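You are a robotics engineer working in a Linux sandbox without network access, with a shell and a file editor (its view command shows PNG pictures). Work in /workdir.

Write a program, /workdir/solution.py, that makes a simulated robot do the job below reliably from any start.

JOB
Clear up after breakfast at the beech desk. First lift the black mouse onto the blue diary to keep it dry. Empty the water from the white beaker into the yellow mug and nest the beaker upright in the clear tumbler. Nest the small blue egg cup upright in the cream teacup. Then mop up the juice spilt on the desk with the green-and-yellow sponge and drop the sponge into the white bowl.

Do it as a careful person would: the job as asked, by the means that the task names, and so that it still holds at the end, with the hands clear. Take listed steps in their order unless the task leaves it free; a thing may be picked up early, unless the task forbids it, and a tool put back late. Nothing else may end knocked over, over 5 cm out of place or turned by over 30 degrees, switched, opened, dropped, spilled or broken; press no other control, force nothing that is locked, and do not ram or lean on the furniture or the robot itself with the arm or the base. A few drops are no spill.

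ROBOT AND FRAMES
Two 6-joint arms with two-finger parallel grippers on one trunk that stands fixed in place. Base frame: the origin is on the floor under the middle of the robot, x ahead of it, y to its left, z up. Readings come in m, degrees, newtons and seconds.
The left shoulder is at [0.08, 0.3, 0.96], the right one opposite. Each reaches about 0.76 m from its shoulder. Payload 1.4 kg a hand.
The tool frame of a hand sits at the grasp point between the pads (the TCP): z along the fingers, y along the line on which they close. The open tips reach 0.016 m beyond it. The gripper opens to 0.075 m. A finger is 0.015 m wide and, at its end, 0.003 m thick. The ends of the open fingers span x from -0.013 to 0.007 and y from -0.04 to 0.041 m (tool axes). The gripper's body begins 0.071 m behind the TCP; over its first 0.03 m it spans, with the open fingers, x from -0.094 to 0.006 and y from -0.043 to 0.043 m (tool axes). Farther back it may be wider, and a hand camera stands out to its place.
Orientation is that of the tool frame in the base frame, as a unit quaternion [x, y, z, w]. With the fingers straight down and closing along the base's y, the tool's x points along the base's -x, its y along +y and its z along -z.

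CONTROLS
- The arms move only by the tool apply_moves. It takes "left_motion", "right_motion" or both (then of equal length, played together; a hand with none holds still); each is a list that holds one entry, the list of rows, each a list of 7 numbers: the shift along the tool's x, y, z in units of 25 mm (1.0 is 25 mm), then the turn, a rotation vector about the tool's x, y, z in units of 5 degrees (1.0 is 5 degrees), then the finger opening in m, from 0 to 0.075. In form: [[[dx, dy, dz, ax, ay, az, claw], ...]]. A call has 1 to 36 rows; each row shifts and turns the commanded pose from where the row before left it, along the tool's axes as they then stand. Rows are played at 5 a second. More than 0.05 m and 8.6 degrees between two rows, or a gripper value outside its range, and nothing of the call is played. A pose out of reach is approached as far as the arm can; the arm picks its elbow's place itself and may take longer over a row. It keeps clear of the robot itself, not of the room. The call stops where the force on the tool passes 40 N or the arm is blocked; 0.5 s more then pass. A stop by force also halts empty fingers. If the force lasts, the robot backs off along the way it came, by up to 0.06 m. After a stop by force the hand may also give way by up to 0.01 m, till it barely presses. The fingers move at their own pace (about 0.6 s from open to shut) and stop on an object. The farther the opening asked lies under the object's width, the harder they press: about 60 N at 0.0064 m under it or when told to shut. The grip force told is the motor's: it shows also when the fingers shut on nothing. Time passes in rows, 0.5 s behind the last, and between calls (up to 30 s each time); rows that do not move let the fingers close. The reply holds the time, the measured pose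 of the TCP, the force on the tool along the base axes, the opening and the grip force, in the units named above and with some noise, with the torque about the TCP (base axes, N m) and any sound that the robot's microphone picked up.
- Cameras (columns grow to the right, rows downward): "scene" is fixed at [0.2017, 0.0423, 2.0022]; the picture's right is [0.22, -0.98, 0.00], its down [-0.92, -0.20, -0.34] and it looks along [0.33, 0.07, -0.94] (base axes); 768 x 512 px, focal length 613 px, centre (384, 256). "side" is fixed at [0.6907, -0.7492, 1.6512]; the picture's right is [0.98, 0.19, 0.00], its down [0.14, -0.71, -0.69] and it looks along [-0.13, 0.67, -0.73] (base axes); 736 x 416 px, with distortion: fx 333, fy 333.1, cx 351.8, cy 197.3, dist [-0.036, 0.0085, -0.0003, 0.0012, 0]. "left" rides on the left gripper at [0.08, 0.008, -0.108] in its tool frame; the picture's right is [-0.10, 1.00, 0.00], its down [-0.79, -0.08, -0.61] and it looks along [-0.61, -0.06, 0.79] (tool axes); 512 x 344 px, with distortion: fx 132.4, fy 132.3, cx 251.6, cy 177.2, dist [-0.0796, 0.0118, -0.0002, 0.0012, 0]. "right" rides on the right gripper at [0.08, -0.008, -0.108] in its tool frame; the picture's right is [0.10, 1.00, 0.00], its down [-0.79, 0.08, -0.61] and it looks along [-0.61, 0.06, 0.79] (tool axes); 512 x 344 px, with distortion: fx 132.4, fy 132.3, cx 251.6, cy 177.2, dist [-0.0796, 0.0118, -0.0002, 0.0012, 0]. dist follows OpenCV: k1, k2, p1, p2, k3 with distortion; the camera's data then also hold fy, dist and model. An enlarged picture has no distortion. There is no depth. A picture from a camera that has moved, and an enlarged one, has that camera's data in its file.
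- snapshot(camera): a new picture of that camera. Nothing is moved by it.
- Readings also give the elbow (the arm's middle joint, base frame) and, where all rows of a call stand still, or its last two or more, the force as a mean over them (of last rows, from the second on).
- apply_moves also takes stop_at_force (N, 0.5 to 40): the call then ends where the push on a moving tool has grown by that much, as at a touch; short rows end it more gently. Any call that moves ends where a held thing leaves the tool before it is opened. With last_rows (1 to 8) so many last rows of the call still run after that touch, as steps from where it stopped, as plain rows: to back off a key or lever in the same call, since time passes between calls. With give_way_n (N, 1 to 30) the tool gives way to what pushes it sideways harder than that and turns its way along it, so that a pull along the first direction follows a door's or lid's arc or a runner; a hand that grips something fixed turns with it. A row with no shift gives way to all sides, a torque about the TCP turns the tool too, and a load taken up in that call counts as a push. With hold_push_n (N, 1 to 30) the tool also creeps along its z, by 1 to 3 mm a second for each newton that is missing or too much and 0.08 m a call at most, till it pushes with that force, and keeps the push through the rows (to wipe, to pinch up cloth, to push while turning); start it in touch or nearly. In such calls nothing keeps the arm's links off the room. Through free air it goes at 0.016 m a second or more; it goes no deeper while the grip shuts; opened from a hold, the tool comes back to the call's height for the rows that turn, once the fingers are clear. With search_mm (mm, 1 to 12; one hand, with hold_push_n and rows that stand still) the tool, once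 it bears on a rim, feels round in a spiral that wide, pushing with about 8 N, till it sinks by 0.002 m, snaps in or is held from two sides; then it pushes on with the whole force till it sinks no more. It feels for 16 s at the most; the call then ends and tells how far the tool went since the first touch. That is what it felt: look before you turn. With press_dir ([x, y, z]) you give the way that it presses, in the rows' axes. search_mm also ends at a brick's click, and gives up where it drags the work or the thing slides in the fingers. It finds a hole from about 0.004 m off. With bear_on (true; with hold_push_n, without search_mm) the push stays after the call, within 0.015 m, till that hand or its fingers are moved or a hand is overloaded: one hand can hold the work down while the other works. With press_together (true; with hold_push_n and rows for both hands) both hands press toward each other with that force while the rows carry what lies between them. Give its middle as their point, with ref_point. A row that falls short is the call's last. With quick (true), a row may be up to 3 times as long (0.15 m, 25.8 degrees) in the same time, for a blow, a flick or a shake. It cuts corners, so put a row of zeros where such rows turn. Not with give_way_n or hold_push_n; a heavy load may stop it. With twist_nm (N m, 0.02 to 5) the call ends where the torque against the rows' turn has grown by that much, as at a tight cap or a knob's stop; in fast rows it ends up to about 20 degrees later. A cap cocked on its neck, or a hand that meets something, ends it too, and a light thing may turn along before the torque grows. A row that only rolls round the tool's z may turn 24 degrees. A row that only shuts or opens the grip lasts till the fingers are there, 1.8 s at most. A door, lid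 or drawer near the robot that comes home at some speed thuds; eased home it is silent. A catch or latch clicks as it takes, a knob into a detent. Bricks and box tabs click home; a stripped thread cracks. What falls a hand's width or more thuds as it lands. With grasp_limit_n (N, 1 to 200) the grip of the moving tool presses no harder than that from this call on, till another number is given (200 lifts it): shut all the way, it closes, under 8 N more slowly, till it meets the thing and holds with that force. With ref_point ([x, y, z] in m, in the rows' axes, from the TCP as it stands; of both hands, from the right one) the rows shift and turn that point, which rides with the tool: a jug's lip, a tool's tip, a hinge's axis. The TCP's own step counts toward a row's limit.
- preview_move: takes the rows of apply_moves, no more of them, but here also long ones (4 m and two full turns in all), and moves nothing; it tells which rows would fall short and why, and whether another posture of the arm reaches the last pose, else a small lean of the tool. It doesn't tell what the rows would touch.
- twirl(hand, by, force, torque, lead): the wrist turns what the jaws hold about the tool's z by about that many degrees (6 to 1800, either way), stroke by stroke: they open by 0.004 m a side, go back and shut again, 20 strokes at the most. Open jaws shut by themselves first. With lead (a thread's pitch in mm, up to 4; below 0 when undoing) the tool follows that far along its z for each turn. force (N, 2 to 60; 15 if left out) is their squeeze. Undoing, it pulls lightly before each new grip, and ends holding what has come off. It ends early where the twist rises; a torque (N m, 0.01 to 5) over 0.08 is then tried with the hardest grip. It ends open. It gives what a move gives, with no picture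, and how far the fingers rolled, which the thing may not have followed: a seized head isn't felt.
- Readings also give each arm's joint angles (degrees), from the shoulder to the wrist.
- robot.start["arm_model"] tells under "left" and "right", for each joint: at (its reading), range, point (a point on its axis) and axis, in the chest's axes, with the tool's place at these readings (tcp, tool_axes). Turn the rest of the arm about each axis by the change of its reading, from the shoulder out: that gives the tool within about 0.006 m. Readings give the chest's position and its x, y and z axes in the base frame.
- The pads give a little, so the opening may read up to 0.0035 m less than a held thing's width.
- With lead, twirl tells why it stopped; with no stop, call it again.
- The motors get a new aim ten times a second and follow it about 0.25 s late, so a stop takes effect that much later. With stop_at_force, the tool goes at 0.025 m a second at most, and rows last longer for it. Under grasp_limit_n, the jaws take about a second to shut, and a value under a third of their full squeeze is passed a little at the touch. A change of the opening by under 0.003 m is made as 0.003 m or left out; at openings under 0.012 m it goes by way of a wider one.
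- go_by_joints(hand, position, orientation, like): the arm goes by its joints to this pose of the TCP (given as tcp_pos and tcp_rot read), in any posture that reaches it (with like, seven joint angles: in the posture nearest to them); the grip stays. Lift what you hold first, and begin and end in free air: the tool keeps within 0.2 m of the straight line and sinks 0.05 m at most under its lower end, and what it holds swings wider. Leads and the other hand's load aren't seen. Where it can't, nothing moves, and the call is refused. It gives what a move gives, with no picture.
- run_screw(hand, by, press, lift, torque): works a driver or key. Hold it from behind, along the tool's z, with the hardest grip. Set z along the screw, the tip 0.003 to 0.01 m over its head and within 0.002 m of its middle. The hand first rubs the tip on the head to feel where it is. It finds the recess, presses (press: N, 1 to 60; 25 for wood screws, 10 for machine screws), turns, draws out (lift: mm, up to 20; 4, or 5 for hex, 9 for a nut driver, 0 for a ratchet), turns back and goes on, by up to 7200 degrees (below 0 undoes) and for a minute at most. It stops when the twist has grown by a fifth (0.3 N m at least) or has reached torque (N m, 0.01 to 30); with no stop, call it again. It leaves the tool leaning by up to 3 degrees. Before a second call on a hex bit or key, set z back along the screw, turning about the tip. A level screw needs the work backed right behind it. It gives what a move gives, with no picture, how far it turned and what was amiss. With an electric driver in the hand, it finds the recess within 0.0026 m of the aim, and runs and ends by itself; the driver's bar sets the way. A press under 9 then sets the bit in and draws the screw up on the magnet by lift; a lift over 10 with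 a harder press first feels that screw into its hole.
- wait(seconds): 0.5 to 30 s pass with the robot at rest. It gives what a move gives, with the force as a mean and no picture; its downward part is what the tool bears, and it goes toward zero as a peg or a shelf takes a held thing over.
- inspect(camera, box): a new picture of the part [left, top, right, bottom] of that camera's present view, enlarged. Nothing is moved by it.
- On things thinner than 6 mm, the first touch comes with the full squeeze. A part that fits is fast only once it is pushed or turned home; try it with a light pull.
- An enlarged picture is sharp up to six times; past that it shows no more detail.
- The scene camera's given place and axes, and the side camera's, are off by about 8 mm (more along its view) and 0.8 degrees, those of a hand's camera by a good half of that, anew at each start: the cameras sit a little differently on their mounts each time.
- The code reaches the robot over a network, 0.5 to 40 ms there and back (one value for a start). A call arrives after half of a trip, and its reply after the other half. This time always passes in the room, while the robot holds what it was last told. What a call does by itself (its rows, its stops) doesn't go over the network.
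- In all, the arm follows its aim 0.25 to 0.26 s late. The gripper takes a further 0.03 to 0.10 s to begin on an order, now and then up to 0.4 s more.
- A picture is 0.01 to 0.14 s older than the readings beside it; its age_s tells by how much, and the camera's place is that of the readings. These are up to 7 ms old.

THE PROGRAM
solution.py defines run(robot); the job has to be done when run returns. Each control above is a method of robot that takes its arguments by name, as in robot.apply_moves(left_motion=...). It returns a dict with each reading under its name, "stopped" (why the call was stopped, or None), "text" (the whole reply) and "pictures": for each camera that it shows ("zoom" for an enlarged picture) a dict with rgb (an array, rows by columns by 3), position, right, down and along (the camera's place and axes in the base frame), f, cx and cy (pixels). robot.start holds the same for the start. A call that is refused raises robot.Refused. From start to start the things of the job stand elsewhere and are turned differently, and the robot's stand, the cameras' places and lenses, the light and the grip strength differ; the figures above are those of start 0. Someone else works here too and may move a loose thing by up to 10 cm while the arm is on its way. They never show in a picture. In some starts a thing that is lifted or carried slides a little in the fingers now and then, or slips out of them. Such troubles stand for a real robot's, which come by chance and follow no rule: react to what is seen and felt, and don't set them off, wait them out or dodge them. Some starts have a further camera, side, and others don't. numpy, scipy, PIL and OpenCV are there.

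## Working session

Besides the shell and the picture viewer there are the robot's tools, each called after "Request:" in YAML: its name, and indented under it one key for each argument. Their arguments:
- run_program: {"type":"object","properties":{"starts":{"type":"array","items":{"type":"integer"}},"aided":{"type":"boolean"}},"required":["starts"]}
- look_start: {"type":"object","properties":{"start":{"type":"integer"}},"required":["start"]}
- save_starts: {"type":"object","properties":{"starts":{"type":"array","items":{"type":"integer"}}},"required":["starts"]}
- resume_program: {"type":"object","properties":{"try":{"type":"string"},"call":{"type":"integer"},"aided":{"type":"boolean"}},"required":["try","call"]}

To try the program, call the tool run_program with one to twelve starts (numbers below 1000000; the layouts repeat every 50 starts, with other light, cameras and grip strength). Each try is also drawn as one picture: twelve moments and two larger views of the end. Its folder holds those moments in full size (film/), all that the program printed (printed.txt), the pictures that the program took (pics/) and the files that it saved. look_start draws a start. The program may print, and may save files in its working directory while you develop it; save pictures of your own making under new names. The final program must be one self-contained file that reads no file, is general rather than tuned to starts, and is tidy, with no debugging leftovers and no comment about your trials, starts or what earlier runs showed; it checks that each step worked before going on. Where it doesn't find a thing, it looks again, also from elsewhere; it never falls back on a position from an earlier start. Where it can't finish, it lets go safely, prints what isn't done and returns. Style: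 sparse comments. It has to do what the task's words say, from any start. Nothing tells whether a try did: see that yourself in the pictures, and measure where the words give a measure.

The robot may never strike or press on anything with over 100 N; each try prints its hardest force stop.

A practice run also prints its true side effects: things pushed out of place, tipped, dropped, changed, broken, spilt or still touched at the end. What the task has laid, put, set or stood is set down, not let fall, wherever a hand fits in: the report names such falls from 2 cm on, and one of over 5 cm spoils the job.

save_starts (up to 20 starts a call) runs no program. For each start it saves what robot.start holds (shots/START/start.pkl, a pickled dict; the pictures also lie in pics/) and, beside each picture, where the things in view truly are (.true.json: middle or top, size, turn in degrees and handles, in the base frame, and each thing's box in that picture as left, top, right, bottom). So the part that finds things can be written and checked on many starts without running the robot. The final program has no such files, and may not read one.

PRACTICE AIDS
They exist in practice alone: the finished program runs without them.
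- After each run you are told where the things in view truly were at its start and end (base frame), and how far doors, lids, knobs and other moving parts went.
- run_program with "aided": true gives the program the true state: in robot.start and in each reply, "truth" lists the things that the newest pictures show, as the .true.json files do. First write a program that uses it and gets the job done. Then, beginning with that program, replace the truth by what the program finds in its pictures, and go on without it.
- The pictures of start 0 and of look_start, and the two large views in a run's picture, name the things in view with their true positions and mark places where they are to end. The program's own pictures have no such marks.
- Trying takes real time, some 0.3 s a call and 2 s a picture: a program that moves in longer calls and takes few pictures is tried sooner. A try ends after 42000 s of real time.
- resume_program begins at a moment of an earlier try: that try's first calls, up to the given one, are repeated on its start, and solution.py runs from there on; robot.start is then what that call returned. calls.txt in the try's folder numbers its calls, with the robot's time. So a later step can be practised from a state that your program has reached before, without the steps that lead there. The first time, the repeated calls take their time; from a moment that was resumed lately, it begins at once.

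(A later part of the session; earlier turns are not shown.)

View /workdir/runs/034_start1012/film.png

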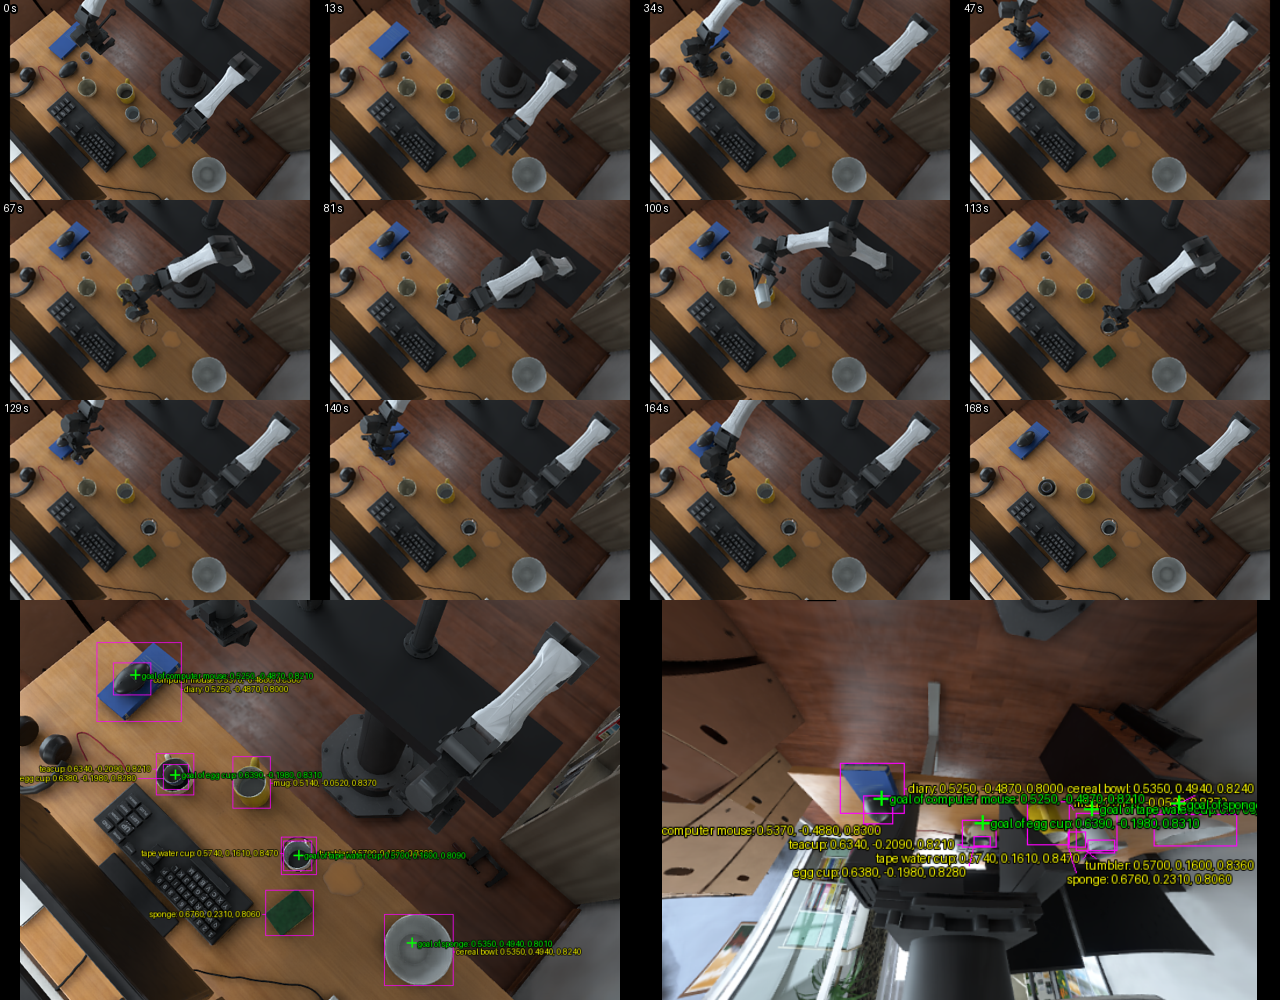

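```bash
cd /workdir; cat lib/dev.py | head -80; cat src/f_hand.py
```

```text
import glob,sys,pickle,types
sys.path.insert(0,'/workdir/tools')
def source(): return ''.join(open(f).read() for f in sorted(glob.glob('/workdir/src/*.py')))
open('/tmp/built_%d.py'%__import__('os').getpid(),'w').write(source())
exec(compile(source(),'/tmp/built_%d.py'%__import__('os').getpid(),'exec'))
from mont import mont
np.set_printoptions(precision=3,suppress=True,linewidth=200)
TN={'computer mouse':'mouse','tape water cup':'beaker','cereal bowl':'bowl'}
def true_things(lst):
    out={}
    for t in lst:
        n=TN.get(t['name'],t['name'])
        if n not in PIECES: continue
        c=np.array(t['centre']); yaw=t.get('yaw',0)
        if n=='mouse': yaw+=90
        if n in('mug','teacup'): c=c-level(float(yaw))*{'mug':0.019,'teacup':0.0128}[n]
        if n=='diary': yaw=yaw+2
        if n=='sponge':
            k=np.array(t['corners']); e=max([k[1]-k[0],k[2]-k[1]],key=lambda v:np.hypot(*v[:2])); yaw=bearing(e); c=k.mean(0)
        out[n]=Thing(n,[c[0],c[1],t['foot_top_z'][0] if 'foot_top_z' in t else DESK],about(2,yaw))
        if 'handles' in t: out[n].handle=bearing(np.array(t['handles'][0])-c)
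    return out
def start_truth(s):
    import json
    out={}
    for c in ['right','left','side','scene']:
        try: out.update(true_things(json.load(open(f'/workdir/shots/{s}/pics/000_{c}.true.json'))['things']))
        except FileNotFoundError: pass
    return out
def draw(view,things,scale=1,img=None,col=(255,0,255)):
    if img is None: img=cv2.resize(np.clip(view.rgb*1.2,0,255).astype(np.uint8)[...,::-1],None,fx=scale,fy=scale,interpolation=cv2.INTER_CUBIC)
    for t in things:
        P,n=outline(view,t)
        for u in view.project(P):
            if view.within(u): cv2.circle(img,tuple(np.round(((u+.5)*scale-.5)*4).astype(int)),3,col,-1,shift=2)
    return img
def fake(s):
    "scene + hands from a saved start (truth for things, start snapshot for clutter)"
    st=pickle.load(open(f'/workdir/shots/{s}/start.pkl','rb')); T=start_truth(s)
    sc=Scene(); sc.things=T; v=plan_view([View(st['pictures']['scene'])]); F=Finder(v)
    found=[t for t in (F.find(n,[],0,None) for n in ('mug','teacup','mouse','beaker','sponge')) if t and norm(t.p-T[t.name].p)<0.05]
    v.p=v.p+np.median([T[t.name].p-t.p for t in found],0)
    sc.view=v; sc.edge=F.front_edge(); sc.clutter=F.clutter([t.moved() for t in T.values()],(sc.edge[0]+[0.19,0,0],sc.edge[1]))
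    O=Offsets(); rb=types.SimpleNamespace(start=st)
    return sc,Hand(rb,'left',O),Hand(rb,'right',O)
def hpb(R):
    h=np.degrees(np.arctan2(-R[0,1],R[1,1])); L=about(2,-h)@R@DOWN; return h,np.degrees(np.arctan2(-L[0,2],L[0,0])),np.degrees(np.arcsin(R[2,1]))


# ---------------------------------------------------------------- moving a hand

PLAY = np.array([0.24, 0.72, 0.38, 0.3, 0.28, 0.22])
STRETCH_RATE = 0.5
SAFE_SLIDE = with_toppled({"mouse": 0.014, "beaker": 0.011, "egg cup": 0.011, "sponge": 0.018})
WIDE_BOX, FINGER_BOX = [60, 0, 450, 262], [165, 130, 345, 250]


class Offsets:
    """Kalman filter of how far the hands truly lie from their readings, in the overhead picture's frame.

    The state holds that frame's own shift, turn and stretch, and for each arm the joints' offsets,
    their sag, the tool's offset and a rest that holds only near the last look.
    """

    FRAME = [0.015, 0.015, 0.001, 0.012, 0.003, 0.003, 0.002]
    JOINTS = [0.5, 1.4, 1.6, 2.0, 1.2, 1.4]
    SAG = [1.5, 1.5, 0.4]
    TOOL = [0.0015] * 3 + [0.006] * 3
    REST = [0.002] * 3 + [0.01] * 3

    def __init__(self):
        spreads = np.array(self.FRAME + 2 * (self.JOINTS + self.SAG + self.TOOL + self.REST))
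        self.mean, self.cov = 0 * spreads, np.diag(spreads ** 2)
        self.last = {}

    def block(self, hand):
        first = 7 if hand.name == "left" else 28
        return np.r_[:7, first:first + 21]

    def features(self, hand, q):
        p, R, places, axes = hand.chain.forward(q)
        joints = np.radians(np.concatenate([np.cross(axes, p[..., None, :] - places), axes], -1)).swapaxes(-1, -2)
        H = np.zeros(joints.shape[:-1] + (28,))
        x, y = p[..., 0] - 0.6, p[..., 1]
        H[..., :3, :3] = np.eye(3)
        H[..., 0, 3], H[..., 1, 3], H[..., 5, 3] = -y, x, 1
        H[..., 0, 4], H[..., 1, 5], H[..., 0, 6], H[..., 1, 6] = x, y, y, x
        H[..., 7:13] = joints
        lever = norm((places[..., 4, :] - hand.chain.base)[..., :2]) - 0.45
        load = np.stack([lever, lever, norm(R[..., :2, 2]) - 0.6], -1)
        H[..., 13:16] = joints[..., 1:4] * load[..., None, :]
        H[..., :3, 16:19] = H[..., 3:, 19:22] = R
        H[..., 22:] = np.eye(6)
        return H

    def at(self, hand, q):
        return self.features(hand, q) @ self.mean[self.block(hand)]

    def fade(self, hand, q):
        """Forgets the rest as the arm goes elsewhere. Returns the covariance of the offset there."""
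        block = self.block(hand)
        keep, rest = 0.8 * np.exp(-norm(q - self.last.get(hand.name, q)) / 25), block[-6:]
        self.last[hand.name] = q
        self.mean[rest] *= keep
        self.cov[rest] *= keep
        self.cov[:, rest] *= keep
        self.cov[rest, rest] += (1 - keep ** 2) * np.square(self.REST)
        H = self.features(hand, q)
        return H @ self.cov[np.ix_(block, block)] @ H.T

    def learn(self, hand, q, change, left):
        block, H = self.block(hand), self.features(hand, q)
        before = H @ self.cov[np.ix_(block, block)] @ H.T
        gain = self.cov[:, block] @ H.T @ np.linalg.inv(before)
        self.mean += gain @ change
        self.cov += gain @ (left - before) @ gain.T


def between(a, b, t):
    """Poses on the straight way from a to b."""
    t = np.asarray(t)[..., None]
    return a[0] + t * (b[0] - a[0]), a[1] @ turn(t * turn_of(a[1].T @ b[1]))


def way_length(a, b):
    """Length of the way between two poses, a turn counted by the arc of the hand's edge."""
    return float(max(norm(b[0] - a[0]), 0.3 * norm(turn_of(a[1].T @ b[1]))))


def listed(p, R):
    """The shape of an array of poses, and their places and axes as plain lists."""
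    shape = np.broadcast_shapes(p.shape[:-1], R.shape[:-2])
    return shape, np.broadcast_to(p, shape + (3,)).reshape(-1, 3), np.broadcast_to(R, shape + (3, 3)).reshape(-1, 3, 3)


def surface_points(name):
    if name in PROFILES:
        profile = [point for part in PROFILES[name] for point in part]
        radii, heights = np.array(sorted(profile, key=lambda point: point[1])).T
        z = np.linspace(0, heights.max(), 7)
        return lathe(zip(np.interp(z, heights, radii), z), 12)
    points = np.concatenate(PIECES[name])
    return points[np.linspace(0, len(points) - 1, 67).astype(int)]


class Hand:
    """One arm. Its poses are true ones, as far as the looks have shown, not the motors' readings.

    aim holds the commanded joints, rest where friction leaves them, and bias what the readings show beyond that.
    """

    def __init__(self, robot, name, offsets):
        self.robot, self.name, self.offsets = robot, name, offsets
        self.side = 1 if name == "left" else -1
        self.chain = Chain(robot.start, name)
        self.reading = robot.start
        self.opening = min(self.width, OPEN)
        self.mount = self.held = self.held_width = self.first_held = None
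        self.restart()

    def restart(self):
        self.aim = self.rest = self.q
        self.bias, self.gain = np.zeros(6), 1.0

    @property
    def width(self):
        return float(self.reading[self.name + "_width"])

    @property
    def read(self):
        place, quaternion = self.reading[self.name + "_tcp_pos"], self.reading[self.name + "_tcp_rot"]
        return np.array(place), Rotation.from_quat(quaternion).as_matrix()

    @property
    def q(self):
        return self.chain.inverse(*self.read)[0]

    @property
    def pose(self):
        (p, R), offset = self.read, self.offsets.at(self, self.q)
        return p + offset[:3], turn(offset[3:]) @ R

    def carried(self, pose=None):
        p, R = pose or self.pose
        return self.held.moved(p + R @ self.held.p, R @ self.held.R)

    def carried_at(self, pose):
        thing = self.carried(pose)
        return thing.p, thing.R

    def has_slid(self):
        """Whether the held thing has slid so far toward the fingertips that the hold is unsafe."""
        first, now = (held.p @ held.R[:, 2] for held in (self.first_held, self.held))
        return first - now > SAFE_SLIDE[self.held.name]

    def outward(self, p):
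        return bearing(p - self.chain.base)

    def joints(self, p, R, bias=0.0):
        """Joints that bring the hand to true poses, and the degrees they have to spare."""
        shape, p, R = listed(p, R)
        q, spare = self.chain.inverse(p, R)
        near = spare > -12
        for _ in range(2 if near.any() else 0):
            offset = self.offsets.at(self, q[near]) + bias
            q[near], spare[near] = self.chain.inverse(p[near] - offset[:, :3], turn(-offset[:, 3:]) @ R[near])
        return q.reshape(shape + (6,)), spare.reshape(shape)

    def room(self, scene, p, R, width, held=None, touch=(), hollow=()):
        """For each pose, how far the fingers, the rest of the hand and its load keep from everything.

        The fingers may touch what is named in touch.
        """
        balls, fingers = hand_points(width, self.side)
        points = p[:, None] + balls[:, :3] @ R.swapaxes(1, 2)
        ends = np.minimum(scene.gaps(points[:, :fingers], touch, hollow), 2 * scene.desk_gaps(points[:, :fingers]))
        body = np.minimum(scene.gaps(points[:, fingers:], (), hollow), scene.desk_gaps(points[:, fingers:]))
        rooms = [(ends - balls[:fingers, 3]).min(1), (body - balls[fingers:, 3]).min(1), np.ones(len(p))]
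        if held:
            load = p[:, None] + (surface_points(held.name) @ held.R.T + held.p) @ R.swapaxes(1, 2)
            rooms[2] = np.minimum(scene.gaps(load, touch, hollow), scene.desk_gaps(load)).min(1)
        return np.array(rooms)

    def strain(self, scene, p, R, width, held=None, touch=(), hollow=(), wanted=(0.012, 0.025, 0.012)):
        """The cost of poses: it grows as room or reach gets scarce, and is huge where there is none."""
        shape, p, R = listed(p, R)
        spare = self.joints(p, R)[1]
        cost = np.where(spare < 0, NO * (1 - spare), 4 * ramp(spare, 7, 0) ** 2)
        ok = spare >= 0
        if ok.any():
            rooms = self.room(scene, p[ok], R[ok], width, held, touch, hollow)
            lack = np.maximum(1 - rooms / np.array(wanted)[:, None], 0)
            cost[ok] += np.sum(np.where(lack > 1, NO * lack, 8 * lack ** 3), 0)
        return cost.reshape(shape)

    def play(self, aims, **options):
        """Commands these joints, one row for each."""
        places, axes = self.chain.forward(np.array([self.aim, *aims]))[:2]
        rows = []
        for a, b in zip(zip(places, axes), zip(places[1:], axes[1:])):
            rotation = turn_of(a[1].T @ b[1])
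            count = int(max(norm(b[0] - a[0]) / 0.049, np.degrees(norm(rotation)) / 8.5)) + 1
            for R in between(a, b, np.arange(count) / count)[1]:
                rows.append([*((b[0] - a[0]) @ R / 0.025 / count), *(np.degrees(rotation) / 5 / count), self.opening])
        for first in range(0, len(rows), 36):
            motion = {self.name + "_motion": [np.array(rows[first:first + 36]).tolist()]}
            self.reading = self.robot.apply_moves(**motion, **options)
            if self.reading["stopped"] or "out of reach" in self.reading["text"]:
                self.restart()
                if "left the tool" in (self.reading["stopped"] or ""):
                    self.held = None
                raise Trouble("the %s hand was stopped: %s" % (self.name, self.reading["stopped"] or "out of reach"))
        for self.aim in aims:
            self.rest = np.clip(self.rest, self.aim - PLAY, self.aim + PLAY)
        if self.held and self.width < 0.55 * self.held_width:
            raise Trouble("the %s has slipped out" % self.held.name)

    def way(self, poses, speed):
        """Joints, one set for each row, along the poses. It starts and ends gently, and is slow near full stretch."""
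        (p, R), offset = self.chain.forward(self.rest)[:2], self.offsets.at(self, self.rest) + self.bias
        poses = [(p + offset[:3], turn(offset[3:]) @ R), *poses]
        legs = [between(a, b, np.arange(1, 21) / 20) for a, b in zip(poses, poses[1:])]
        q = self.joints(*(np.concatenate(part) for part in zip(*legs)), self.bias)[0]
        q = np.r_[[self.rest], np.clip(q, self.chain.low + PLAY, self.chain.high - PLAY)]
        seconds = np.repeat([way_length(a, b) / 20 / speed for a, b in zip(poses, poses[1:])], 20)
        stretch = 1 / np.sin(np.radians(q[:, 2] / 2))
        clock = np.r_[0, np.cumsum(np.maximum(seconds, np.abs(np.diff(stretch)) / STRETCH_RATE) + 1e-6)] / 0.2
        ease = min(clock[-1], 3)
        count = max(int(np.ceil(clock[-1] + ease)), 3)
        pace = np.minimum(np.minimum(np.arange(1, count + 1), np.arange(count, 0, -1)), ease + 1)
        return np.stack([np.interp(np.cumsum(pace) / pace.sum() * clock[-1], clock, joint) for joint in q.T], 1)

    def move(self, *poses, speed=0.15, pressing=False):
        """Goes through the poses, with the joints' play taken up ahead."""
        lead, before, aims = self.aim - self.rest, self.rest, []
        for q in self.way(poses, speed):
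            lead = np.clip(lead + np.clip(8 * (q - before), -PLAY, PLAY), -PLAY, PLAY)
            aims.append(q + lead)
            before = q
        self.play(aims)
        if not pressing:
            (p, R), (read_p, read_R) = self.chain.forward(self.rest)[:2], self.read
            news = np.r_[read_p - p, turn_of(read_R @ R.T)] - self.bias
            self.bias = self.bias + news * (0.8 if norm(news[:3]) > 0.009 else self.gain)
            self.gain = max(self.gain / (1 + self.gain), 0.35)

    def rise(self, height, speed=0.1):
        p, R = self.pose
        self.move((p + UP * height, R), speed=speed)

    def grip(self, opening, **options):
        """Moves the fingers, with the joints eased so that the hand does not creep meanwhile."""
        self.play([(self.aim + self.rest) / 2, self.rest])
        self.opening, self.gain = float(np.clip(opening, 0, OPEN)), 0.6
        self.play([self.rest] * 2, **options)

    def lowest(self, R, held):
        """How far the hand and its load reach below the TCP."""
        balls = hand_points(OPEN, self.side)[0]
        points = np.r_[balls[:, :3], surface_points(held.name) @ held.R.T + held.p] if held else balls[:, :3]
        return float(np.max(-points @ R[2]))

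    def swing(self, a, b):
        """Poses on the way from a to b that turns each joint evenly."""
        first, last = (self.chain.inverse(*pose)[0] for pose in (a, b))
        return list(zip(*self.chain.forward(np.linspace(first, last, 7)[1:-1])[:2]))

    def route(self, scene, start, goal, width, held=None, margin=0.02):
        """The cheapest of several ways over the things between two poses, and its cost."""
        best = None, np.inf
        over_all = DESK + 0.115 + max(self.lowest(start[1], held), self.lowest(goal[1], held))
        heights = 0, *(z for z in DESK + np.arange(0.08, 0.27, 0.02) if z >= min(start[0][2], goal[0][2]))
        for by_joints, height, back in itertools.product((False, True), heights, (0, 0.04, 0.09)):
            if by_joints and best[1] < NO and len(best[0]) == 3:
                break
            first, last = ((p + UP * max(height - p[2], 0) - back * level(self.outward(p)), R)
                           for p, R in (start, goal))
            poses = [start, first, *(self.swing(first, last) if by_joints else ()), last, goal]
            lengths = [way_length(a, b) for a, b in zip(poses, poses[1:])]
            low = ramp(over_all - min(p[2] for p, _ in poses[1:-1]), 0, 0.06)
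            cost = 8 * sum(lengths) + 25 * sum(lengths[1:-1]) * low
            if cost > best[1]:
                continue
            counts = [int(length / 0.02) + 1 for length in lengths]
            legs = [between(a, b, (np.arange(n) + 0.5) / n)
                    for a, b, n in zip(poses, poses[1:], counts) if way_length(a, b) > 1e-4]
            if legs:
                p, R = (np.concatenate(part) for part in zip(*legs))
                cost += 0.4 * self.strain(scene, p, R, width, held, wanted=(margin, margin + 0.01, margin)).sum()
                if held:
                    # A load is kept over the desk.
                    cost += ramp((p + R @ held.p - scene.edge[0]) @ scene.edge[1], 0.035, -0.005).sum()
            if cost < best[1]:
                best = poses[1:], cost
        return best

    def free_route(self, scene, goal, must=False):
        poses, cost = self.route(scene, self.pose, goal, self.width, self.held)
        if cost > NO and not must:
            raise Trouble("no free way for the %s hand" % self.name)
        return poses

    def travel(self, scene, goal, speed, must=False):
        self.move(*self.free_route(scene, goal, must), speed=speed)
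```

```bash
cd /workdir; cat src/a_base.py src/b_shapes.py src/d_arm.py; cat tools/plan_all.py
```

```text
"""Clears the breakfast desk: mouse onto diary, water into mug, cups nested, juice mopped up."""
import contextlib
import copy
import functools
import itertools

import cv2
import numpy as np
from scipy.spatial.transform import Rotation

DESK = 0.79
UP = np.array([0.0, 0.0, 1.0])


class Trouble(Exception):
    """A step did not work out and cannot go on as planned."""


class Hopeless(Trouble):
    """A step that is not worth another try."""


def unit(v):
    v = np.asarray(v, float)
    return v / (np.linalg.norm(v, axis=-1, keepdims=True) + 1e-12)


def norm(v):
    return np.linalg.norm(v, axis=-1)


def turn(vector):
    return Rotation.from_rotvec(vector).as_matrix()


def turn_of(matrix):
    return Rotation.from_matrix(matrix).as_rotvec()


def about(axis, degrees):
    a, i, j = np.radians(degrees), (axis + 1) % 3, (axis + 2) % 3
    R = np.zeros(np.shape(a) + (3, 3))
    R[..., axis, axis] = 1
    R[..., i, i] = R[..., j, j] = np.cos(a)
    R[..., j, i], R[..., i, j] = np.sin(a), -np.sin(a)
    return R


def level(degrees):
    a = np.radians(degrees)
    return np.stack([np.cos(a), np.sin(a), 0 * a], -1)


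def bearing(v):
    return float(np.degrees(np.arctan2(v[1], v[0])))


def wrap(degrees, period=360):
    return (degrees + period / 2) % period - period / 2


def ramp(x, low, high):
    return np.clip((x - low) / (high - low), 0, 1)


def grid(*axes):
    return [a.ravel() for a in np.meshgrid(*axes, indexing="ij")]


# ---------------------------------------------------------------- the things

def lathe(profile, n=72):
    ring = level(np.arange(n) * 360 / n)
    return np.concatenate([ring * r + UP * z for r, z in profile])


def slab(length, width, low, high, corner=0.0):
    arcs = [level(np.linspace(a, a + 90, 5)) * corner
            + np.sign(level(a + 45.0)) * [length / 2 - corner, width / 2 - corner, 0]
            for a in (0, 90, 180, 270)]
    edge = np.concatenate([np.r_[arc, np.linspace(arc[-1], after[0], 12)[1:-1]]
                           for arc, after in zip(arcs, arcs[1:] + arcs[:1])])
    return np.concatenate([edge + UP * z for z in (low, high)])


def pebble(length, width, middle, half_height):
    a = np.radians(np.linspace(-60, 88, 17))
    return lathe(zip(np.cos(a), middle + half_height * np.sin(a))) * [length / 2, width / 2, 1]


def lying(name):
    """The foot and the axes of a cup that lies along x, with its middle over the origin."""
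    (foot, _), *_, (rim, height) = sorted((point for part in PROFILES[name] for point in part), key=lambda p: p[1])
    return np.array([-height / 2, 0, foot]), about(1, 90 - np.degrees((rim - foot) / height))


def with_toppled(table):
    """A table by name, in which a toppled cup has the entry of the upright one."""
    return {**table, **{toppled: table[name] for toppled, name in TOPPLED.items()}}


def fingertip(side):
    levels = [(0.016, -0.002, 0.0018), (0.015, -0.006, 0.0025), (0.012, -0.0102, 0.0032), (0.006, -0.0165, 0.0042),
              (0.0, -0.021, 0.0052), (-0.008, -0.027, 0.007)]
    return np.array([point for z, far, thick in levels
                     for point in ([0.0045, 0, z], [0.0045, side * thick, z], [far, 0, z])])


PROFILES = {
    "beaker": [[(0.0268, 0.0), (0.0278, 0.003), (0.0322, 0.089), (0.0315, 0.09)]],
    "mug": [[(0.0355, 0.0), (0.0385, 0.006), (0.0395, 0.094), (0.0383, 0.095)]],
    "tumbler": [[(0.034, 0.0), (0.0398, 0.092)]],
    "egg cup": [[(0.012, 0.024), (0.018, 0.03), (0.0228, 0.04), (0.0248, 0.061), (0.0244, 0.062)],
                [(0.0208, 0.0), (0.02, 0.003), (0.0093, 0.012)]],
    "teacup": [[(0.0222, 0.0), (0.0315, 0.012), (0.0398, 0.028), (0.0424, 0.045), (0.0438, 0.061), (0.0428, 0.062)]],
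    "bowl": [[(0.036, 0.0), (0.053, 0.016), (0.0655, 0.035), (0.0728, 0.052), (0.075, 0.067), (0.0738, 0.068)]],
}
PIECES = {name: [lathe(p) for p in parts] for name, parts in PROFILES.items()}
PIECES["mouse"] = [pebble(0.112, 0.065, 0.02, 0.019)]
PIECES["diary"] = [slab(0.21, 0.0992, 0.0, 0.02, 0.001)]
PIECES["sponge"] = [slab(0.093, 0.063, 0.0, 0.032, 0.007)]
TOPPLED = {"toppled " + name: name for name in ("beaker", "egg cup")}
PIECES.update({toppled: [piece @ lying(name)[1].T + lying(name)[0] for piece in PIECES[name]]
               for toppled, name in TOPPLED.items()})
PIECES["spot"] = [np.zeros((1, 3))]
PIECES["finger-"], PIECES["finger+"] = [fingertip(-1)], [fingertip(1)]
TUMBLER_RIM = 0.0385
WALL = 0.003
HANDLE = {"mug": 0.078, "teacup": 0.07}
HUE = with_toppled({"beaker": "white", "mug": "yellow", "tumbler": None, "egg cup": "blue", "teacup": "white",
                    "bowl": "white", "mouse": "black", "diary": "blue", "sponge": "green", "finger-": "black",
                    "finger+": "black"})
COLOUR = with_toppled({**HUE, "mug": "yellow cup", "egg cup": "blue cup", "sponge": "foam"})


class Thing:
    """A thing's pose: the middle of its foot, and its axes."""

    def __init__(self, name, p, R=None):
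        self.name = name
        self.p = np.array(p, float)
        self.R = np.eye(3) if R is None else np.array(R)
        self.height = max(piece[:, 2].max() for piece in PIECES[name])
        self.radius = max(norm(piece[:, :2]).max() for piece in PIECES[name])
        self.handle = None

    @property
    def yaw(self):
        return bearing(self.R[:, 0])

    @property
    def top(self):
        return self.p + self.R[:, 2] * self.height

    def pieces(self):
        return [piece @ self.R.T + self.p for piece in PIECES[self.name]]

    def handle_piece(self):
        if self.handle is None:
            return []
        corners = [[x, y, z] for x in (0.03, HANDLE[self.name]) for y in (-0.007, 0.007)
                   for z in (0.015, self.height - 0.005)]
        return [corners @ about(2, self.handle).T + self.p]

    def moved(self, p=None, R=None, handle=True):
        twin = Thing(self.name, self.p if p is None else p, self.R if R is None else R)
        twin.handle = self.handle if handle else None
        return twin

    def as_cup(self):
        """A toppled cup by its own foot and axes; any other thing as it is."""
        if self.name not in TOPPLED:
            return self
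        p, R = lying(TOPPLED[self.name])
        return Thing(TOPPLED[self.name], self.p + self.R @ p, self.R @ R)


def outside(*excess):
    """Distance from a block, given how far a point lies beyond each pair of its faces."""
    excess = np.stack(np.broadcast_arrays(*excess))
    return np.sqrt(np.sum(np.maximum(excess, 0) ** 2, 0)) + np.minimum(excess.max(0), 0)


def gap(thing, points, hollow=False):
    """How far the points are from a thing on the desk."""
    thing = thing.as_cup()
    x, y, z = np.moveaxis((points - thing.p) @ thing.R, -1, 0)
    above = z - thing.height
    if thing.name not in PROFILES:
        a, b = PIECES[thing.name][0].max(0)[:2]
        if thing.name != "mouse":
            return outside(np.abs(x) - a, np.abs(y) - b, above)
        half = np.array([a, b, thing.height / 2])
        scaled = np.stack([x, y, np.maximum(z - half[2], 0)], -1) / half
        return norm(scaled) * (norm(scaled) - 1) / (norm(scaled / half) + 1e-9)
    radii, heights = np.array(PROFILES[thing.name][0]).T
    beyond = np.hypot(x, y) - (thing.radius if thing.name == "egg cup" else np.interp(z, heights, radii))
    distance = outside(np.abs(beyond + WALL / 2) - WALL / 2 if hollow else beyond, np.maximum(above, -z))
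    if thing.handle is not None:
        x, y, _ = np.moveaxis((points - thing.p) @ about(2, thing.handle), -1, 0)
        reach = (HANDLE[thing.name] - thing.radius) / 2
        handle = outside(np.abs(x - thing.radius - reach) - reach, np.abs(y) - 0.007, above + 0.005)
        distance = np.minimum(distance, handle)
    return distance


# ---------------------------------------------------------------- the arm's geometry

DOWN = np.diag([-1.0, 1.0, -1.0])
OPEN = 0.075
NO = 1000.0


def tool(heading, pitch, bank=0.0):
    """Tool axes: fingers leaning by pitch toward heading, the closing line tilted by bank."""
    heading, pitch, bank = np.broadcast_arrays(heading, pitch, bank)
    return about(2, heading) @ about(0, bank) @ about(1, -pitch) @ DOWN


class Chain:
    """Closed-form kinematics. Joints: heading, shoulder, elbow, wrist pitch, wrist yaw, roll."""

    def __init__(self, start, hand):
        model = start["arm_model"][hand]
        point = np.array(model["point"]) + start["chest position"]
        axis = unit(model["axis"])
        R = Rotation.from_matrix(np.array(model["tool_axes"]).T).as_matrix()
        tcp = np.array(model["tcp"]) + start["chest position"]
        wrist = point[6] + axis[6] * ((point[5] - point[6]) @ axis[6])
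        self.base = point[0] * [1, 1, 0]
        self.wrist = R.T @ (wrist - tcp)
        flat = about(2, -bearing(wrist - self.base))
        shoulder, elbow, hinge, wrist = ((np.array([point[1], point[3], point[4], wrist]) - self.base) @ flat.T)[:, ::2]
        self.shoulder = shoulder
        self.upper, self.fore, self.neck = norm(elbow - shoulder), norm(hinge - elbow), norm(wrist - hinge)
        z = flat @ R[:, 2]
        now = np.cumsum(np.array(model["at"])[[1, 3, 4]])
        self.zero = now + [bearing(elbow - shoulder), bearing(hinge - elbow), bearing([-z[2], z[0]])]
        limits = np.array(model["range"], float)[[0, 1, 3, 4, 5, 6]]
        limits[0], limits[1, 0] = (-80, 80), -45
        limits[4] -= limits[4].mean()
        self.low, self.high = limits.T

    def forward(self, q):
        """TCP, tool axes, and the joints' places and axes."""
        q = np.asarray(q, float)
        angle = np.radians(self.zero - np.cumsum(q[..., 1:4], -1))[..., None]
        out = level(q[..., 0])
        side = np.cross(UP, out)
        shoulder = self.base + out * self.shoulder[0] + UP * self.shoulder[1]
        elbow = shoulder + self.upper * (out * np.cos(angle[..., 0, :]) + UP * np.sin(angle[..., 0, :]))
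        hinge = elbow + self.fore * (out * np.cos(angle[..., 1, :]) + UP * np.sin(angle[..., 1, :]))
        neck = out * np.sin(angle[..., 2, :]) - UP * np.cos(angle[..., 2, :])
        wrist = hinge + self.neck * neck
        R = (about(2, q[..., 0]) @ about(1, -np.degrees(angle[..., 2, 0])) @ about(0, q[..., 4])
             @ DOWN @ about(2, q[..., 5]))
        places = np.stack([self.base + 0 * out, shoulder, elbow, hinge, wrist, wrist], -2)
        axes = np.stack([UP + 0 * out, side, side, side, np.cross(neck, side), R[..., 2]], -2)
        return wrist - R @ self.wrist, R, places, axes

    def inverse(self, p, R):
        """Joints for a pose, and how many degrees they keep from their ends (below zero: out of reach)."""
        wrist = p + R @ self.wrist - self.base
        heading = np.degrees(np.arctan2(wrist[..., 1], wrist[..., 0]))
        local = about(2, -heading) @ R
        pitch = np.arctan2(local[..., 0, 2], -local[..., 2, 2])
        yaw = np.degrees(np.arcsin(np.clip(local[..., 1, 2], -1, 1)))
        roll = np.degrees(np.arctan2(local[..., 1, 0], local[..., 1, 1]))
        x = norm(wrist[..., :2]) - self.neck * np.sin(pitch) - self.shoulder[0]
        z = wrist[..., 2] + self.neck * np.cos(pitch) - self.shoulder[1]
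        span = np.hypot(x, z)
        bend = np.arccos(np.clip((span ** 2 - self.upper ** 2 - self.fore ** 2) / (2 * self.upper * self.fore), -1, 1))
        # A straight elbow may fold the wrong way.
        bend = np.maximum(bend, np.radians(15))
        upper = np.arctan2(z, x) + np.arctan2(self.fore * np.sin(bend), self.upper + self.fore * np.cos(bend))
        sums = self.zero - np.degrees(np.stack([upper, upper - bend, pitch], -1))
        q = np.concatenate([heading[..., None], np.diff(sums, axis=-1, prepend=0), yaw[..., None], roll[..., None]], -1)
        spare = np.minimum(q - self.low, self.high - q).min(-1)
        return q, np.minimum(spare, (self.upper + self.fore - 0.011 - span) * 215)


@functools.lru_cache(64)
def hand_points(width, camera_side):
    """Balls (x, y, z, radius) that fill the hand, in tool axes, and how many of them are the fingers'."""
    fingers, rest = [], []
    for side in (-1, 1):
        for z, far, thick in ((0.0145, -0.008, 0.003), (0.008, -0.015, 0.004), (0.0, -0.022, 0.005),
                              (-0.01, -0.029, 0.008), (-0.022, -0.038, 0.012), (-0.034, -0.05, 0.018),
                              (-0.046, -0.066, 0.024)):
            r = thick / 2
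            across = np.linspace(0.006 - r, far + r, 3 if z > -0.03 else 4)
            fingers += [[x, side * (width / 2 + r), z, r] for x in across]
        rest += [[x, side * (width / 2 + y), -0.062, 0.01] for x in np.linspace(-0.085, -0.003, 6)
                 for y in (0.008, 0.022)]
    rest += [[x, y, -0.086, 0.015] for x in np.linspace(-0.08, -0.008, 4) for y in (-0.029, 0, 0.029)]
    rest += [[-0.044, 0, z, 0.031] for z in (-0.115, -0.14)] + [[-0.044, 0, -0.175, 0.042], [-0.083, 0, -0.113, 0.022]]
    rest += [[x, camera_side * 0.008 * (x + 0.044) / 0.13, -0.12, 0.008] for x in np.linspace(-0.005, 0.07, 6)]
    rest += [[0.087, camera_side * 0.009, -0.118, 0.018]]
    return np.array(fingers + rest), len(fingers)


def hand_blocks(width):
    """Convex blocks that cover what the hand hides from its own camera."""
    blocks = [np.array([[x, y, z] for x in (-0.094, 0.008) for y in (-0.07, 0.07) for z in (-0.056, -0.1)])]
    for side in (-1, 1):
        levels = ((0.017, -0.011, 0.004), (0.0, -0.025, 0.007), (-0.06, -0.09, 0.032))
        blocks.append(np.array([[x, side * (width / 2 + y), z] for z, far, thick in levels
                                for x in (far, 0.007) for y in (-0.001, thick)]))
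    return blocks


def tool_view(picture, p, R):
    """A hand camera's picture with the camera's place in tool axes."""
    view = View(picture)
    view.p, view.R = R.T @ (view.p - p), R.T @ view.R
    return view


def mount_error(view, width):
    """Where the hand camera sits against its given place, from the fingertips in its picture."""
    fingers = [Thing("finger" + sign, [0, float(sign + "0.5") * width, 0]) for sign in "-+"]
    given = view.p.copy()
    spread = np.diag(np.r_[[0.004] * 3, [0.004] * 3] ** 2)
    start = search(view, fingers, spread, np.zeros(3))
    share, _ = fit(view, fingers, {}, spread, np.zeros(3), start=start)
    return view.p - given, min(share.get(f.name, (0, 0))[0] for f in fingers)
import sys; sys.path.insert(0,'/workdir/lib'); from dev import *
import time
for s in map(int,sys.argv[1:]):
    sc,L,Rr=fake(s); T=sc.things; line=''; t0=time.time()
    job=Job.__new__(Job); job.poured=False; job.worst_pour=12; job.hands=[L,Rr]
    for n,host in HOSTS.items():
        def desc(sc):
            c,g,nu,H=job.easiest(sc,n,job.effort); txt='%s %4.1f'%(H.name[0],c)
            if g and g[0] is not None:
                txt+=' p%2.0f b%.0f'%hpb(g[1])[1:]
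                if n=='beaker': pc,pl=pouring(H,sc.without(n),in_hand(T[n],*g),T['mug']); txt+=' pour%.1f lip%.0f'%(pc,(pl or (0,999))[1])
            if nu:
                ps=nu[1]; R=ps[0][1]; txt+=' N o%.0f p%.0f tw%3.0f d%2.0f'%(nu[0]*1000,np.degrees(np.arccos(-R[2,2])),wrap(hpb(ps[-1][1])[0]-hpb(R)[0]) if n=='sponge' else 10*(len(ps)-3),norm((ps[-1][0]-ps[0][0])[:2])*1000)
                if n=='mouse': txt+=' h%.0f roll%.0f out%.0f'%(bearing(R[:,2])-H.outward(T[n].p),np.degrees(turn_of(tool(bearing(R[:,2]),np.degrees(np.arccos(-R[2,2]))).T@R)[2]),1000*(ps[0][0]-T[n].p)@level(H.outward(T[n].p)))
            return c,txt
        c,txt=desc(sc)
        if c>10 and n=='mouse': txt+=' [no egg: %s]'%desc(sc.without('egg cup'))[1]
        if c>7.5 or 'tw' in txt: line+=' | %s %s'%(n[:3],txt)
        T[n]=T[n].moved(T[host].p+UP*FLOOR[host],T[host].R)
    if line: print(s,line,'%.0fs'%(time.time()-t0),flush=True)
```

```bash
cd /workdir; cat src/c_view.py
```

```text
# ---------------------------------------------------------------- pictures

class View:
    """An undistorted picture with its camera, and how much each pixel looks like each colour."""

    def __init__(self, picture):
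        self.raw = picture["rgb"].astype(np.float32)
        self.rgb = cv2.GaussianBlur(self.raw, (0, 0), 0.7)
        self.size = np.array(self.rgb.shape[1::-1])
        self.f = float(picture["f"])
        self.centre = np.array([picture["cx"], picture["cy"]], float) - 0.5
        self.p = np.array(picture["position"], float)
        self.R = Rotation.from_matrix(np.array([picture[k] for k in ("right", "down", "along")]).T).as_matrix()
        self.hidden = np.zeros(self.rgb.shape[:2], np.float32)

    def like(self):
        return colours(self.rgb)

    def tint(self):
        return np.log((self.rgb[..., 0] + 4) / (self.rgb[..., 2] + 4))

    def project(self, points):
        c = (points - self.p) @ self.R
        return c[..., :2] / np.maximum(c[..., 2:], 1e-3) * self.f + self.centre

    def depth(self, points):
        return (points - self.p) @ self.R[:, 2]

    def rays(self, uv):
        xy = (np.asarray(uv, float) - self.centre) / self.f
        return np.concatenate([xy, np.ones_like(xy[..., :1])], -1) @ self.R.T

    def on_plane(self, uv, z):
        rays = self.rays(uv)
        return self.p + rays * (z - self.p[2]) / rays[..., 2:]

    def within(self, uv, margin=0):
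        return np.all((uv >= margin) & (uv <= self.size - 1 - margin), -1)

    def shift(self, by, rotation, pivot):
        self.p = pivot + rotation @ (self.p - pivot) + by
        self.R = rotation @ self.R


def sample(image, uv, outside=None):
    flat = np.ascontiguousarray(uv.reshape(-1, uv.shape[-2], 2) if uv.ndim > 2 else uv[None], np.float32)
    border = cv2.BORDER_REPLICATE if outside is None else cv2.BORDER_CONSTANT
    got = cv2.remap(image, flat, None, cv2.INTER_LINEAR, borderMode=border, borderValue=outside or 0)
    return got.reshape(uv.shape[:-1] + image.shape[2:])


def disc(radius):
    return cv2.getStructuringElement(cv2.MORPH_ELLIPSE, (2 * radius + 1, 2 * radius + 1))


def colours(rgb):
    hue, sat, val = cv2.split(cv2.cvtColor(rgb / 255, cv2.COLOR_RGB2HSV))

    def band(low, high, soft):
        return ramp(hue, low - soft, low) * ramp(hue, high + soft, high)

    like = {
        "wood": band(22, 37, 5) * ramp(sat, 0.3, 0.42) * ramp(val, 0.1, 0.18),
        "yellow": band(45, 65, 5) * ramp(sat, 0.35, 0.55) * ramp(val, 0.08, 0.15),
        "blue": band(210, 245, 12) * ramp(sat, 0.25, 0.42) * ramp(val, 0.08, 0.16),
        "green": band(95, 170, 20) * ramp(sat, 0.22, 0.4) * ramp(val, 0.04, 0.09),
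        "white": ramp(sat, 0.42, 0.28) * ramp(val, 0.14, 0.24),
    }
    like["foam"] = np.maximum(like["green"], like["yellow"])
    like["yellow cup"] = np.maximum(like["yellow"], 0.5 * like["white"])
    like["blue cup"] = np.maximum(like["blue"], 0.5 * like["white"])
    like["black"] = ramp(val, 0.36, 0.22) * np.maximum(ramp(sat, 0.5, 0.35), ramp(val, 0.16, 0.1))
    return {k: v.astype(np.float32) for k, v in like.items()}


def hull_of(view, points):
    points = points[view.depth(points) > 0.01]
    if len(points) < 6:
        return None
    uv = view.project(points)
    order = cv2.convexHull(uv.astype(np.float32), returnPoints=False)[:, 0]
    return (points[order], uv[order]) if len(order) > 2 else None


def paint(view, mask, points):
    hull = hull_of(view, points)
    if hull:
        cv2.fillConvexPoly(mask, np.round(np.clip(hull[1], -8000, 8000) * 4).astype(np.int32), 1, shift=2)


def outline(view, thing, spacing=5.0):
    """Points on a thing's silhouette within the picture, with their outward normals there."""
    thing = thing.as_cup()
    hulls = [h for h in (hull_of(view, piece) for piece in thing.pieces()) if h]
    points, normals = [np.zeros((0, 3))], [np.zeros((0, 2))]
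    for k, (X, uv) in enumerate(hulls):
        side = np.roll(uv, -1, 0) - uv
        along = np.r_[0, np.cumsum(norm(side))]
        at = np.arange(0.5, along[-1], max(along[-1] / 600, spacing))
        i = np.searchsorted(along, at) - 1
        t = (at - along[i]) / (along[i + 1] - along[i])
        A, B = X[i], np.roll(X, -1, 0)[i]
        t = (t * view.depth(A) / (t * view.depth(A) + (1 - t) * view.depth(B)))[:, None]
        P = A * (1 - t) + B * t
        keep = view.within(view.project(P), 4) & (view.depth(P) > 0.03)
        if thing.name.startswith("finger"):
            keep &= P[:, 2] > -0.007
        if len(hulls) == 2:
            other = hulls[1 - k][1].astype(np.float32)
            keep &= np.array([cv2.pointPolygonTest(other, tuple(u), True) < -3 for u in view.project(P).tolist()], bool)
            height = (P - thing.p) @ thing.R[:, 2]
            keep &= np.abs(height - 0.02) > 0.0095
        points.append(P[keep])
        normals.append(unit(side[i][keep][:, ::-1] * [1, -1]))
    return np.concatenate(points), np.concatenate(normals)


def clear_outlines(view, things, only=None):
    """The outlines without what nearer things or the robot hide."""
    mask = view.hidden.copy()
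    found = {}
    for thing in sorted(things, key=lambda t: (t.name == "diary", norm((t.p + t.top) / 2 - view.p))):
        for piece in thing.handle_piece():
            paint(view, mask, piece)
        P, n = outline(view, thing) if only in (None, thing.name) else ((), ())
        if len(P):
            uv = view.project(P)
            free = sample(mask, np.stack([uv - 3 * n, uv + 4 * n])).max(0) < 0.5
            if free.sum() > 7:
                found[thing.name] = P[free], n[free]
        if thing.name != "tumbler":
            for piece in thing.pieces():
                paint(view, mask, piece)
    return found


def edge_offsets(view, uv, normals, colour, reach):
    """How far along each normal the thing's edge lies, and how plain it is."""
    step = max(1.0, reach / 16)
    s = np.arange(-np.ceil(reach / step) - 4, np.ceil(reach / step) + 5) * step
    line = uv[:, None] + normals[:, None] * s[None, :, None]
    sideways = normals[:, None, ::-1] * [1, -1]
    rgb = sum(sample(view.rgb, line + sideways * k) for k in (-1.5, 0, 1.5)) / 3
    change = norm(rgb[:, 2:] - rgb[:, :-2]) / (0.25 * norm(rgb[:, 2:] + rgb[:, :-2]) + 40)
    like = sample(view.like[colour], line)
    inner = (like[:, :-8] + like[:, 1:-7] + like[:, 2:-6]) / 3
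    outer = (like[:, 8:] + like[:, 7:-1] + like[:, 6:-2]) / 3
    middle = change[:, 3:-3]
    peak = (middle >= change[:, 2:-4]) & (middle >= change[:, 4:-2])
    plain = np.minimum(middle / 0.2, 1) * (0.25 + 0.75 * inner) * (1 - 0.6 * outer) * peak
    best = np.argmax(plain * np.exp(-0.7 * (s[4:-4] / reach) ** 2) * (1 + 0.2 * middle), 1)
    i = np.arange(len(uv))
    a, b, c = change[i, best + 2], change[i, best + 3], change[i, best + 4]
    fine = np.clip(0.5 * (a - c) / np.minimum(a - 2 * b + c, -1e-6), -0.5, 0.5)
    return s[best + 4] + fine * step, plain[i, best]


def slopes(view, points, normals):
    """Change of the picture place along the normal for a shift of each point."""
    c = (points - view.p) @ view.R
    g = np.c_[normals, -np.sum(normals * c[:, :2], 1) / c[:, 2]] * view.f / c[:, 2:]
    return g @ view.R.T


def tumbler_lines(view, thing):
    """Points on the glass's dark rim, with their normals in the picture."""
    ring = level(np.arange(0, 360, 4.0))
    P = thing.top + ring * TUMBLER_RIM - UP * 0.0008
    uv = view.project(P)
    n = unit((view.project(P + np.cross(UP, ring) * 0.001) - uv)[:, ::-1] * [1, -1])
    keep = view.within(uv, 4) & (view.depth(P) > 0.03)
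    if keep.any():
        keep &= sample(view.hidden, uv) < 0.5
    return P[keep], n[keep]


def line_offsets(view, uv, normals, width, reach):
    """How far along each normal a thin line lies, dark or glinting, and how plain it is."""
    half = int(np.clip(round(0.5 * width + 1.5), 2, 8))
    s = np.arange(-np.ceil(reach) - half - 1, np.ceil(reach) + half + 2)
    line = uv[:, None] + normals[:, None] * s[None, :, None]
    sideways = normals[:, None, ::-1] * [1, -1]
    rgb = sum(sample(view.rgb, line + sideways * k) for k in (-1.5, 0, 1.5)) / 3
    before, here, after = rgb[:, :-2 * half], rgb[:, half:-half], rgb[:, 2 * half:]
    ridge = np.sum((here - before) * (here - after), -1)
    ridge = np.sqrt(np.maximum(ridge, 0)) / (0.25 * norm(before + after) + 40)
    ridge = cv2.GaussianBlur(ridge, (5, 1), 0.3 * half)
    peak = (ridge[:, 1:-1] >= ridge[:, :-2]) & (ridge[:, 1:-1] >= ridge[:, 2:])
    at = s[half + 1:-half - 1]
    best = np.argmax(ridge[:, 1:-1] * peak * np.exp(-0.7 * (at / reach) ** 2), 1)
    i = np.arange(len(uv))
    a, b, c = ridge[i, best], ridge[i, best + 1], ridge[i, best + 2]
    fine = np.clip(0.5 * (a - c) / np.minimum(a - 2 * b + c, -1e-6), -0.5, 0.5)
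    return at[best] + fine, np.minimum(b / 0.2, 1) * peak[i, best]


def measure(view, things, reach, only=None):
    """For each thing in sight: outline points, their slopes, edge offsets and plainness."""
    found = {}
    for name, (P, n) in clear_outlines(view, things, only).items():
        if name != "tumbler":
            found[name] = (P, slopes(view, P, n), *edge_offsets(view, view.project(P), n, COLOUR[name], reach))
    for thing in things:
        from_above = view.p[2] > thing.top[2] + 0.3 * norm((view.p - thing.p)[:2])
        if thing.name == "tumbler" and only in (None, "tumbler") and from_above:
            P, n = tumbler_lines(view, thing)
            if len(P) > 7:
                width = 0.0025 * view.f / view.depth(thing.top)
                found[thing.name] = (P, slopes(view, P, n), *line_offsets(view, view.project(P), n, width, reach))
    return found


def search(view, things, camera, pivot):
    """The shift and turn of the view that best lays the things on their colours."""
    groups = []
    for name, (P, n) in clear_outlines(view, things).items():
        if COLOUR[name]:
            pick = np.linspace(0, len(P) - 1, min(len(P), 36)).astype(int)
            pixel = (n[pick] @ view.R[:, :2].T) * (view.depth(P[pick]) / view.f)[:, None]
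            groups.append((COLOUR[name], P[pick], pixel, min(len(P) / 40, 1.0)))
    best = np.zeros(6)
    if not groups:
        return best
    random = np.random.default_rng(0)
    inverse, spread, middle = np.linalg.inv(camera), camera * 1.5, best
    for blur, count in ((7, 1500), (5, 700), (4, 500), (3, 400), (2, 400), (1.5, 300)):
        tries = np.r_[[best, np.zeros(6)], random.multivariate_normal(middle, spread, count)]
        rotations = turn(tries[:, 3:]) @ view.R
        places = pivot + turn(tries[:, 3:]) @ (view.p - pivot) + tries[:, :3]
        score = -0.012 * np.sum(tries @ inverse * tries, 1)
        maps = {c: cv2.GaussianBlur(view.like[c], (0, 0), blur) for c in {g[0] for g in groups}}
        for colour, P, pixel, weight in groups:
            c = (np.r_[P - pixel * (blur + 1), P + pixel * (blur + 1)] - places[:, None]) @ rotations
            like = sample(maps[colour], c[..., :2] / np.maximum(c[..., 2:], 1e-3) * view.f + view.centre)
            score += weight * (like[:, :len(P)] - like[:, len(P):]).mean(1)
        elite = tries[np.argsort(-score)[:30]]
        best, middle = elite[0], elite[:10].mean(0)
        spread = np.cov(elite.T) + camera * 0.004
    return best


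def fit(view, things, loose, camera=None, pivot=None, reaches=(9, 7, 5, 4, 3, 3), start=None, only=None):
    """Moves the view and the things till the outlines lie on the edges.

    loose gives, by name, how far a thing may shift and turn (six spreads); camera is the covariance of
    the view's shift and turn about pivot. Returns each thing's share of matched outline and the
    covariance that is left for the view.
    """
    free = [t for t in things if t.name in loose]
    size = 6 + 6 * len(free)
    prior = np.zeros((size, size))
    prior[:6, :6] = np.eye(6) * 1e12 if camera is None else np.linalg.inv(camera)
    for k, thing in enumerate(free):
        block = slice(6 + 6 * k, 12 + 6 * k)
        prior[block, block] = np.diag(1 / (np.array(loose[thing.name]) + 1e-6) ** 2)
    pivot = view.p.copy() if pivot is None else np.array(pivot)
    gone, normal, share = np.zeros(size), prior, {}
    if start is not None:
        gone[:6] = start
        view.shift(start[:3], turn(start[3:]), pivot)
        pivot = pivot + start[:3]
    for reach in reaches:
        blocks = []
        for name, (P, g, offset, plain) in measure(view, things, reach, only).items():
            J = np.zeros((len(P), size))
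            J[:, :6] = -np.c_[g, np.cross(P - pivot, g)]
            for k, thing in enumerate(free):
                if thing.name == name:
                    J[:, 6 + 6 * k:12 + 6 * k] = np.c_[g, np.cross(P - thing.p, g)]
            spread = np.hypot(0.7, 0.0005 * norm(g))
            blocks.append((name, J, offset, plain, spread))
        step, share = np.zeros(size), {}
        for soften in (1.0, 0.6, 0.4, 0.3):
            normal, pull = prior.copy(), -prior @ gone
            for name, J, offset, plain, spread in blocks:
                miss = offset - J @ step
                trust = plain / (1 + (miss / np.maximum(soften * reach * 0.6, 1.3 * spread)) ** 2) ** 2
                w = trust * min(1, 25 / len(J)) / np.maximum(spread, 0.15 * reach) ** 2
                normal += J.T @ (J * w[:, None])
                pull += J.T @ (w * offset)
                share[name] = (float(np.mean((np.abs(miss) < 2 * spread) & (plain > 0.2))), len(J))
            step = np.linalg.solve(normal, pull)
        gone += step
        view.shift(step[:3], turn(step[3:6]), pivot)
        pivot = pivot + step[:3]
        for k, thing in enumerate(free):
            thing.p = thing.p + step[6 + 6 * k:9 + 6 * k]
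            thing.R = turn(step[9 + 6 * k:12 + 6 * k]) @ thing.R
    return share, np.linalg.inv(normal)[:6, :6]


def agreement(view, things, only=None):
    """For each thing in sight: the share of its outline that lies on an edge of its colour, and the outline's size."""
    found = {}
    for name, (P, g, offset, plain) in measure(view, things, 4, only).items():
        near = np.abs(offset) < 2 * np.hypot(0.7, 0.0005 * norm(g))
        found[name] = float(np.mean(near * ramp(plain, 0.08, 0.35))), len(P)
    return found
```

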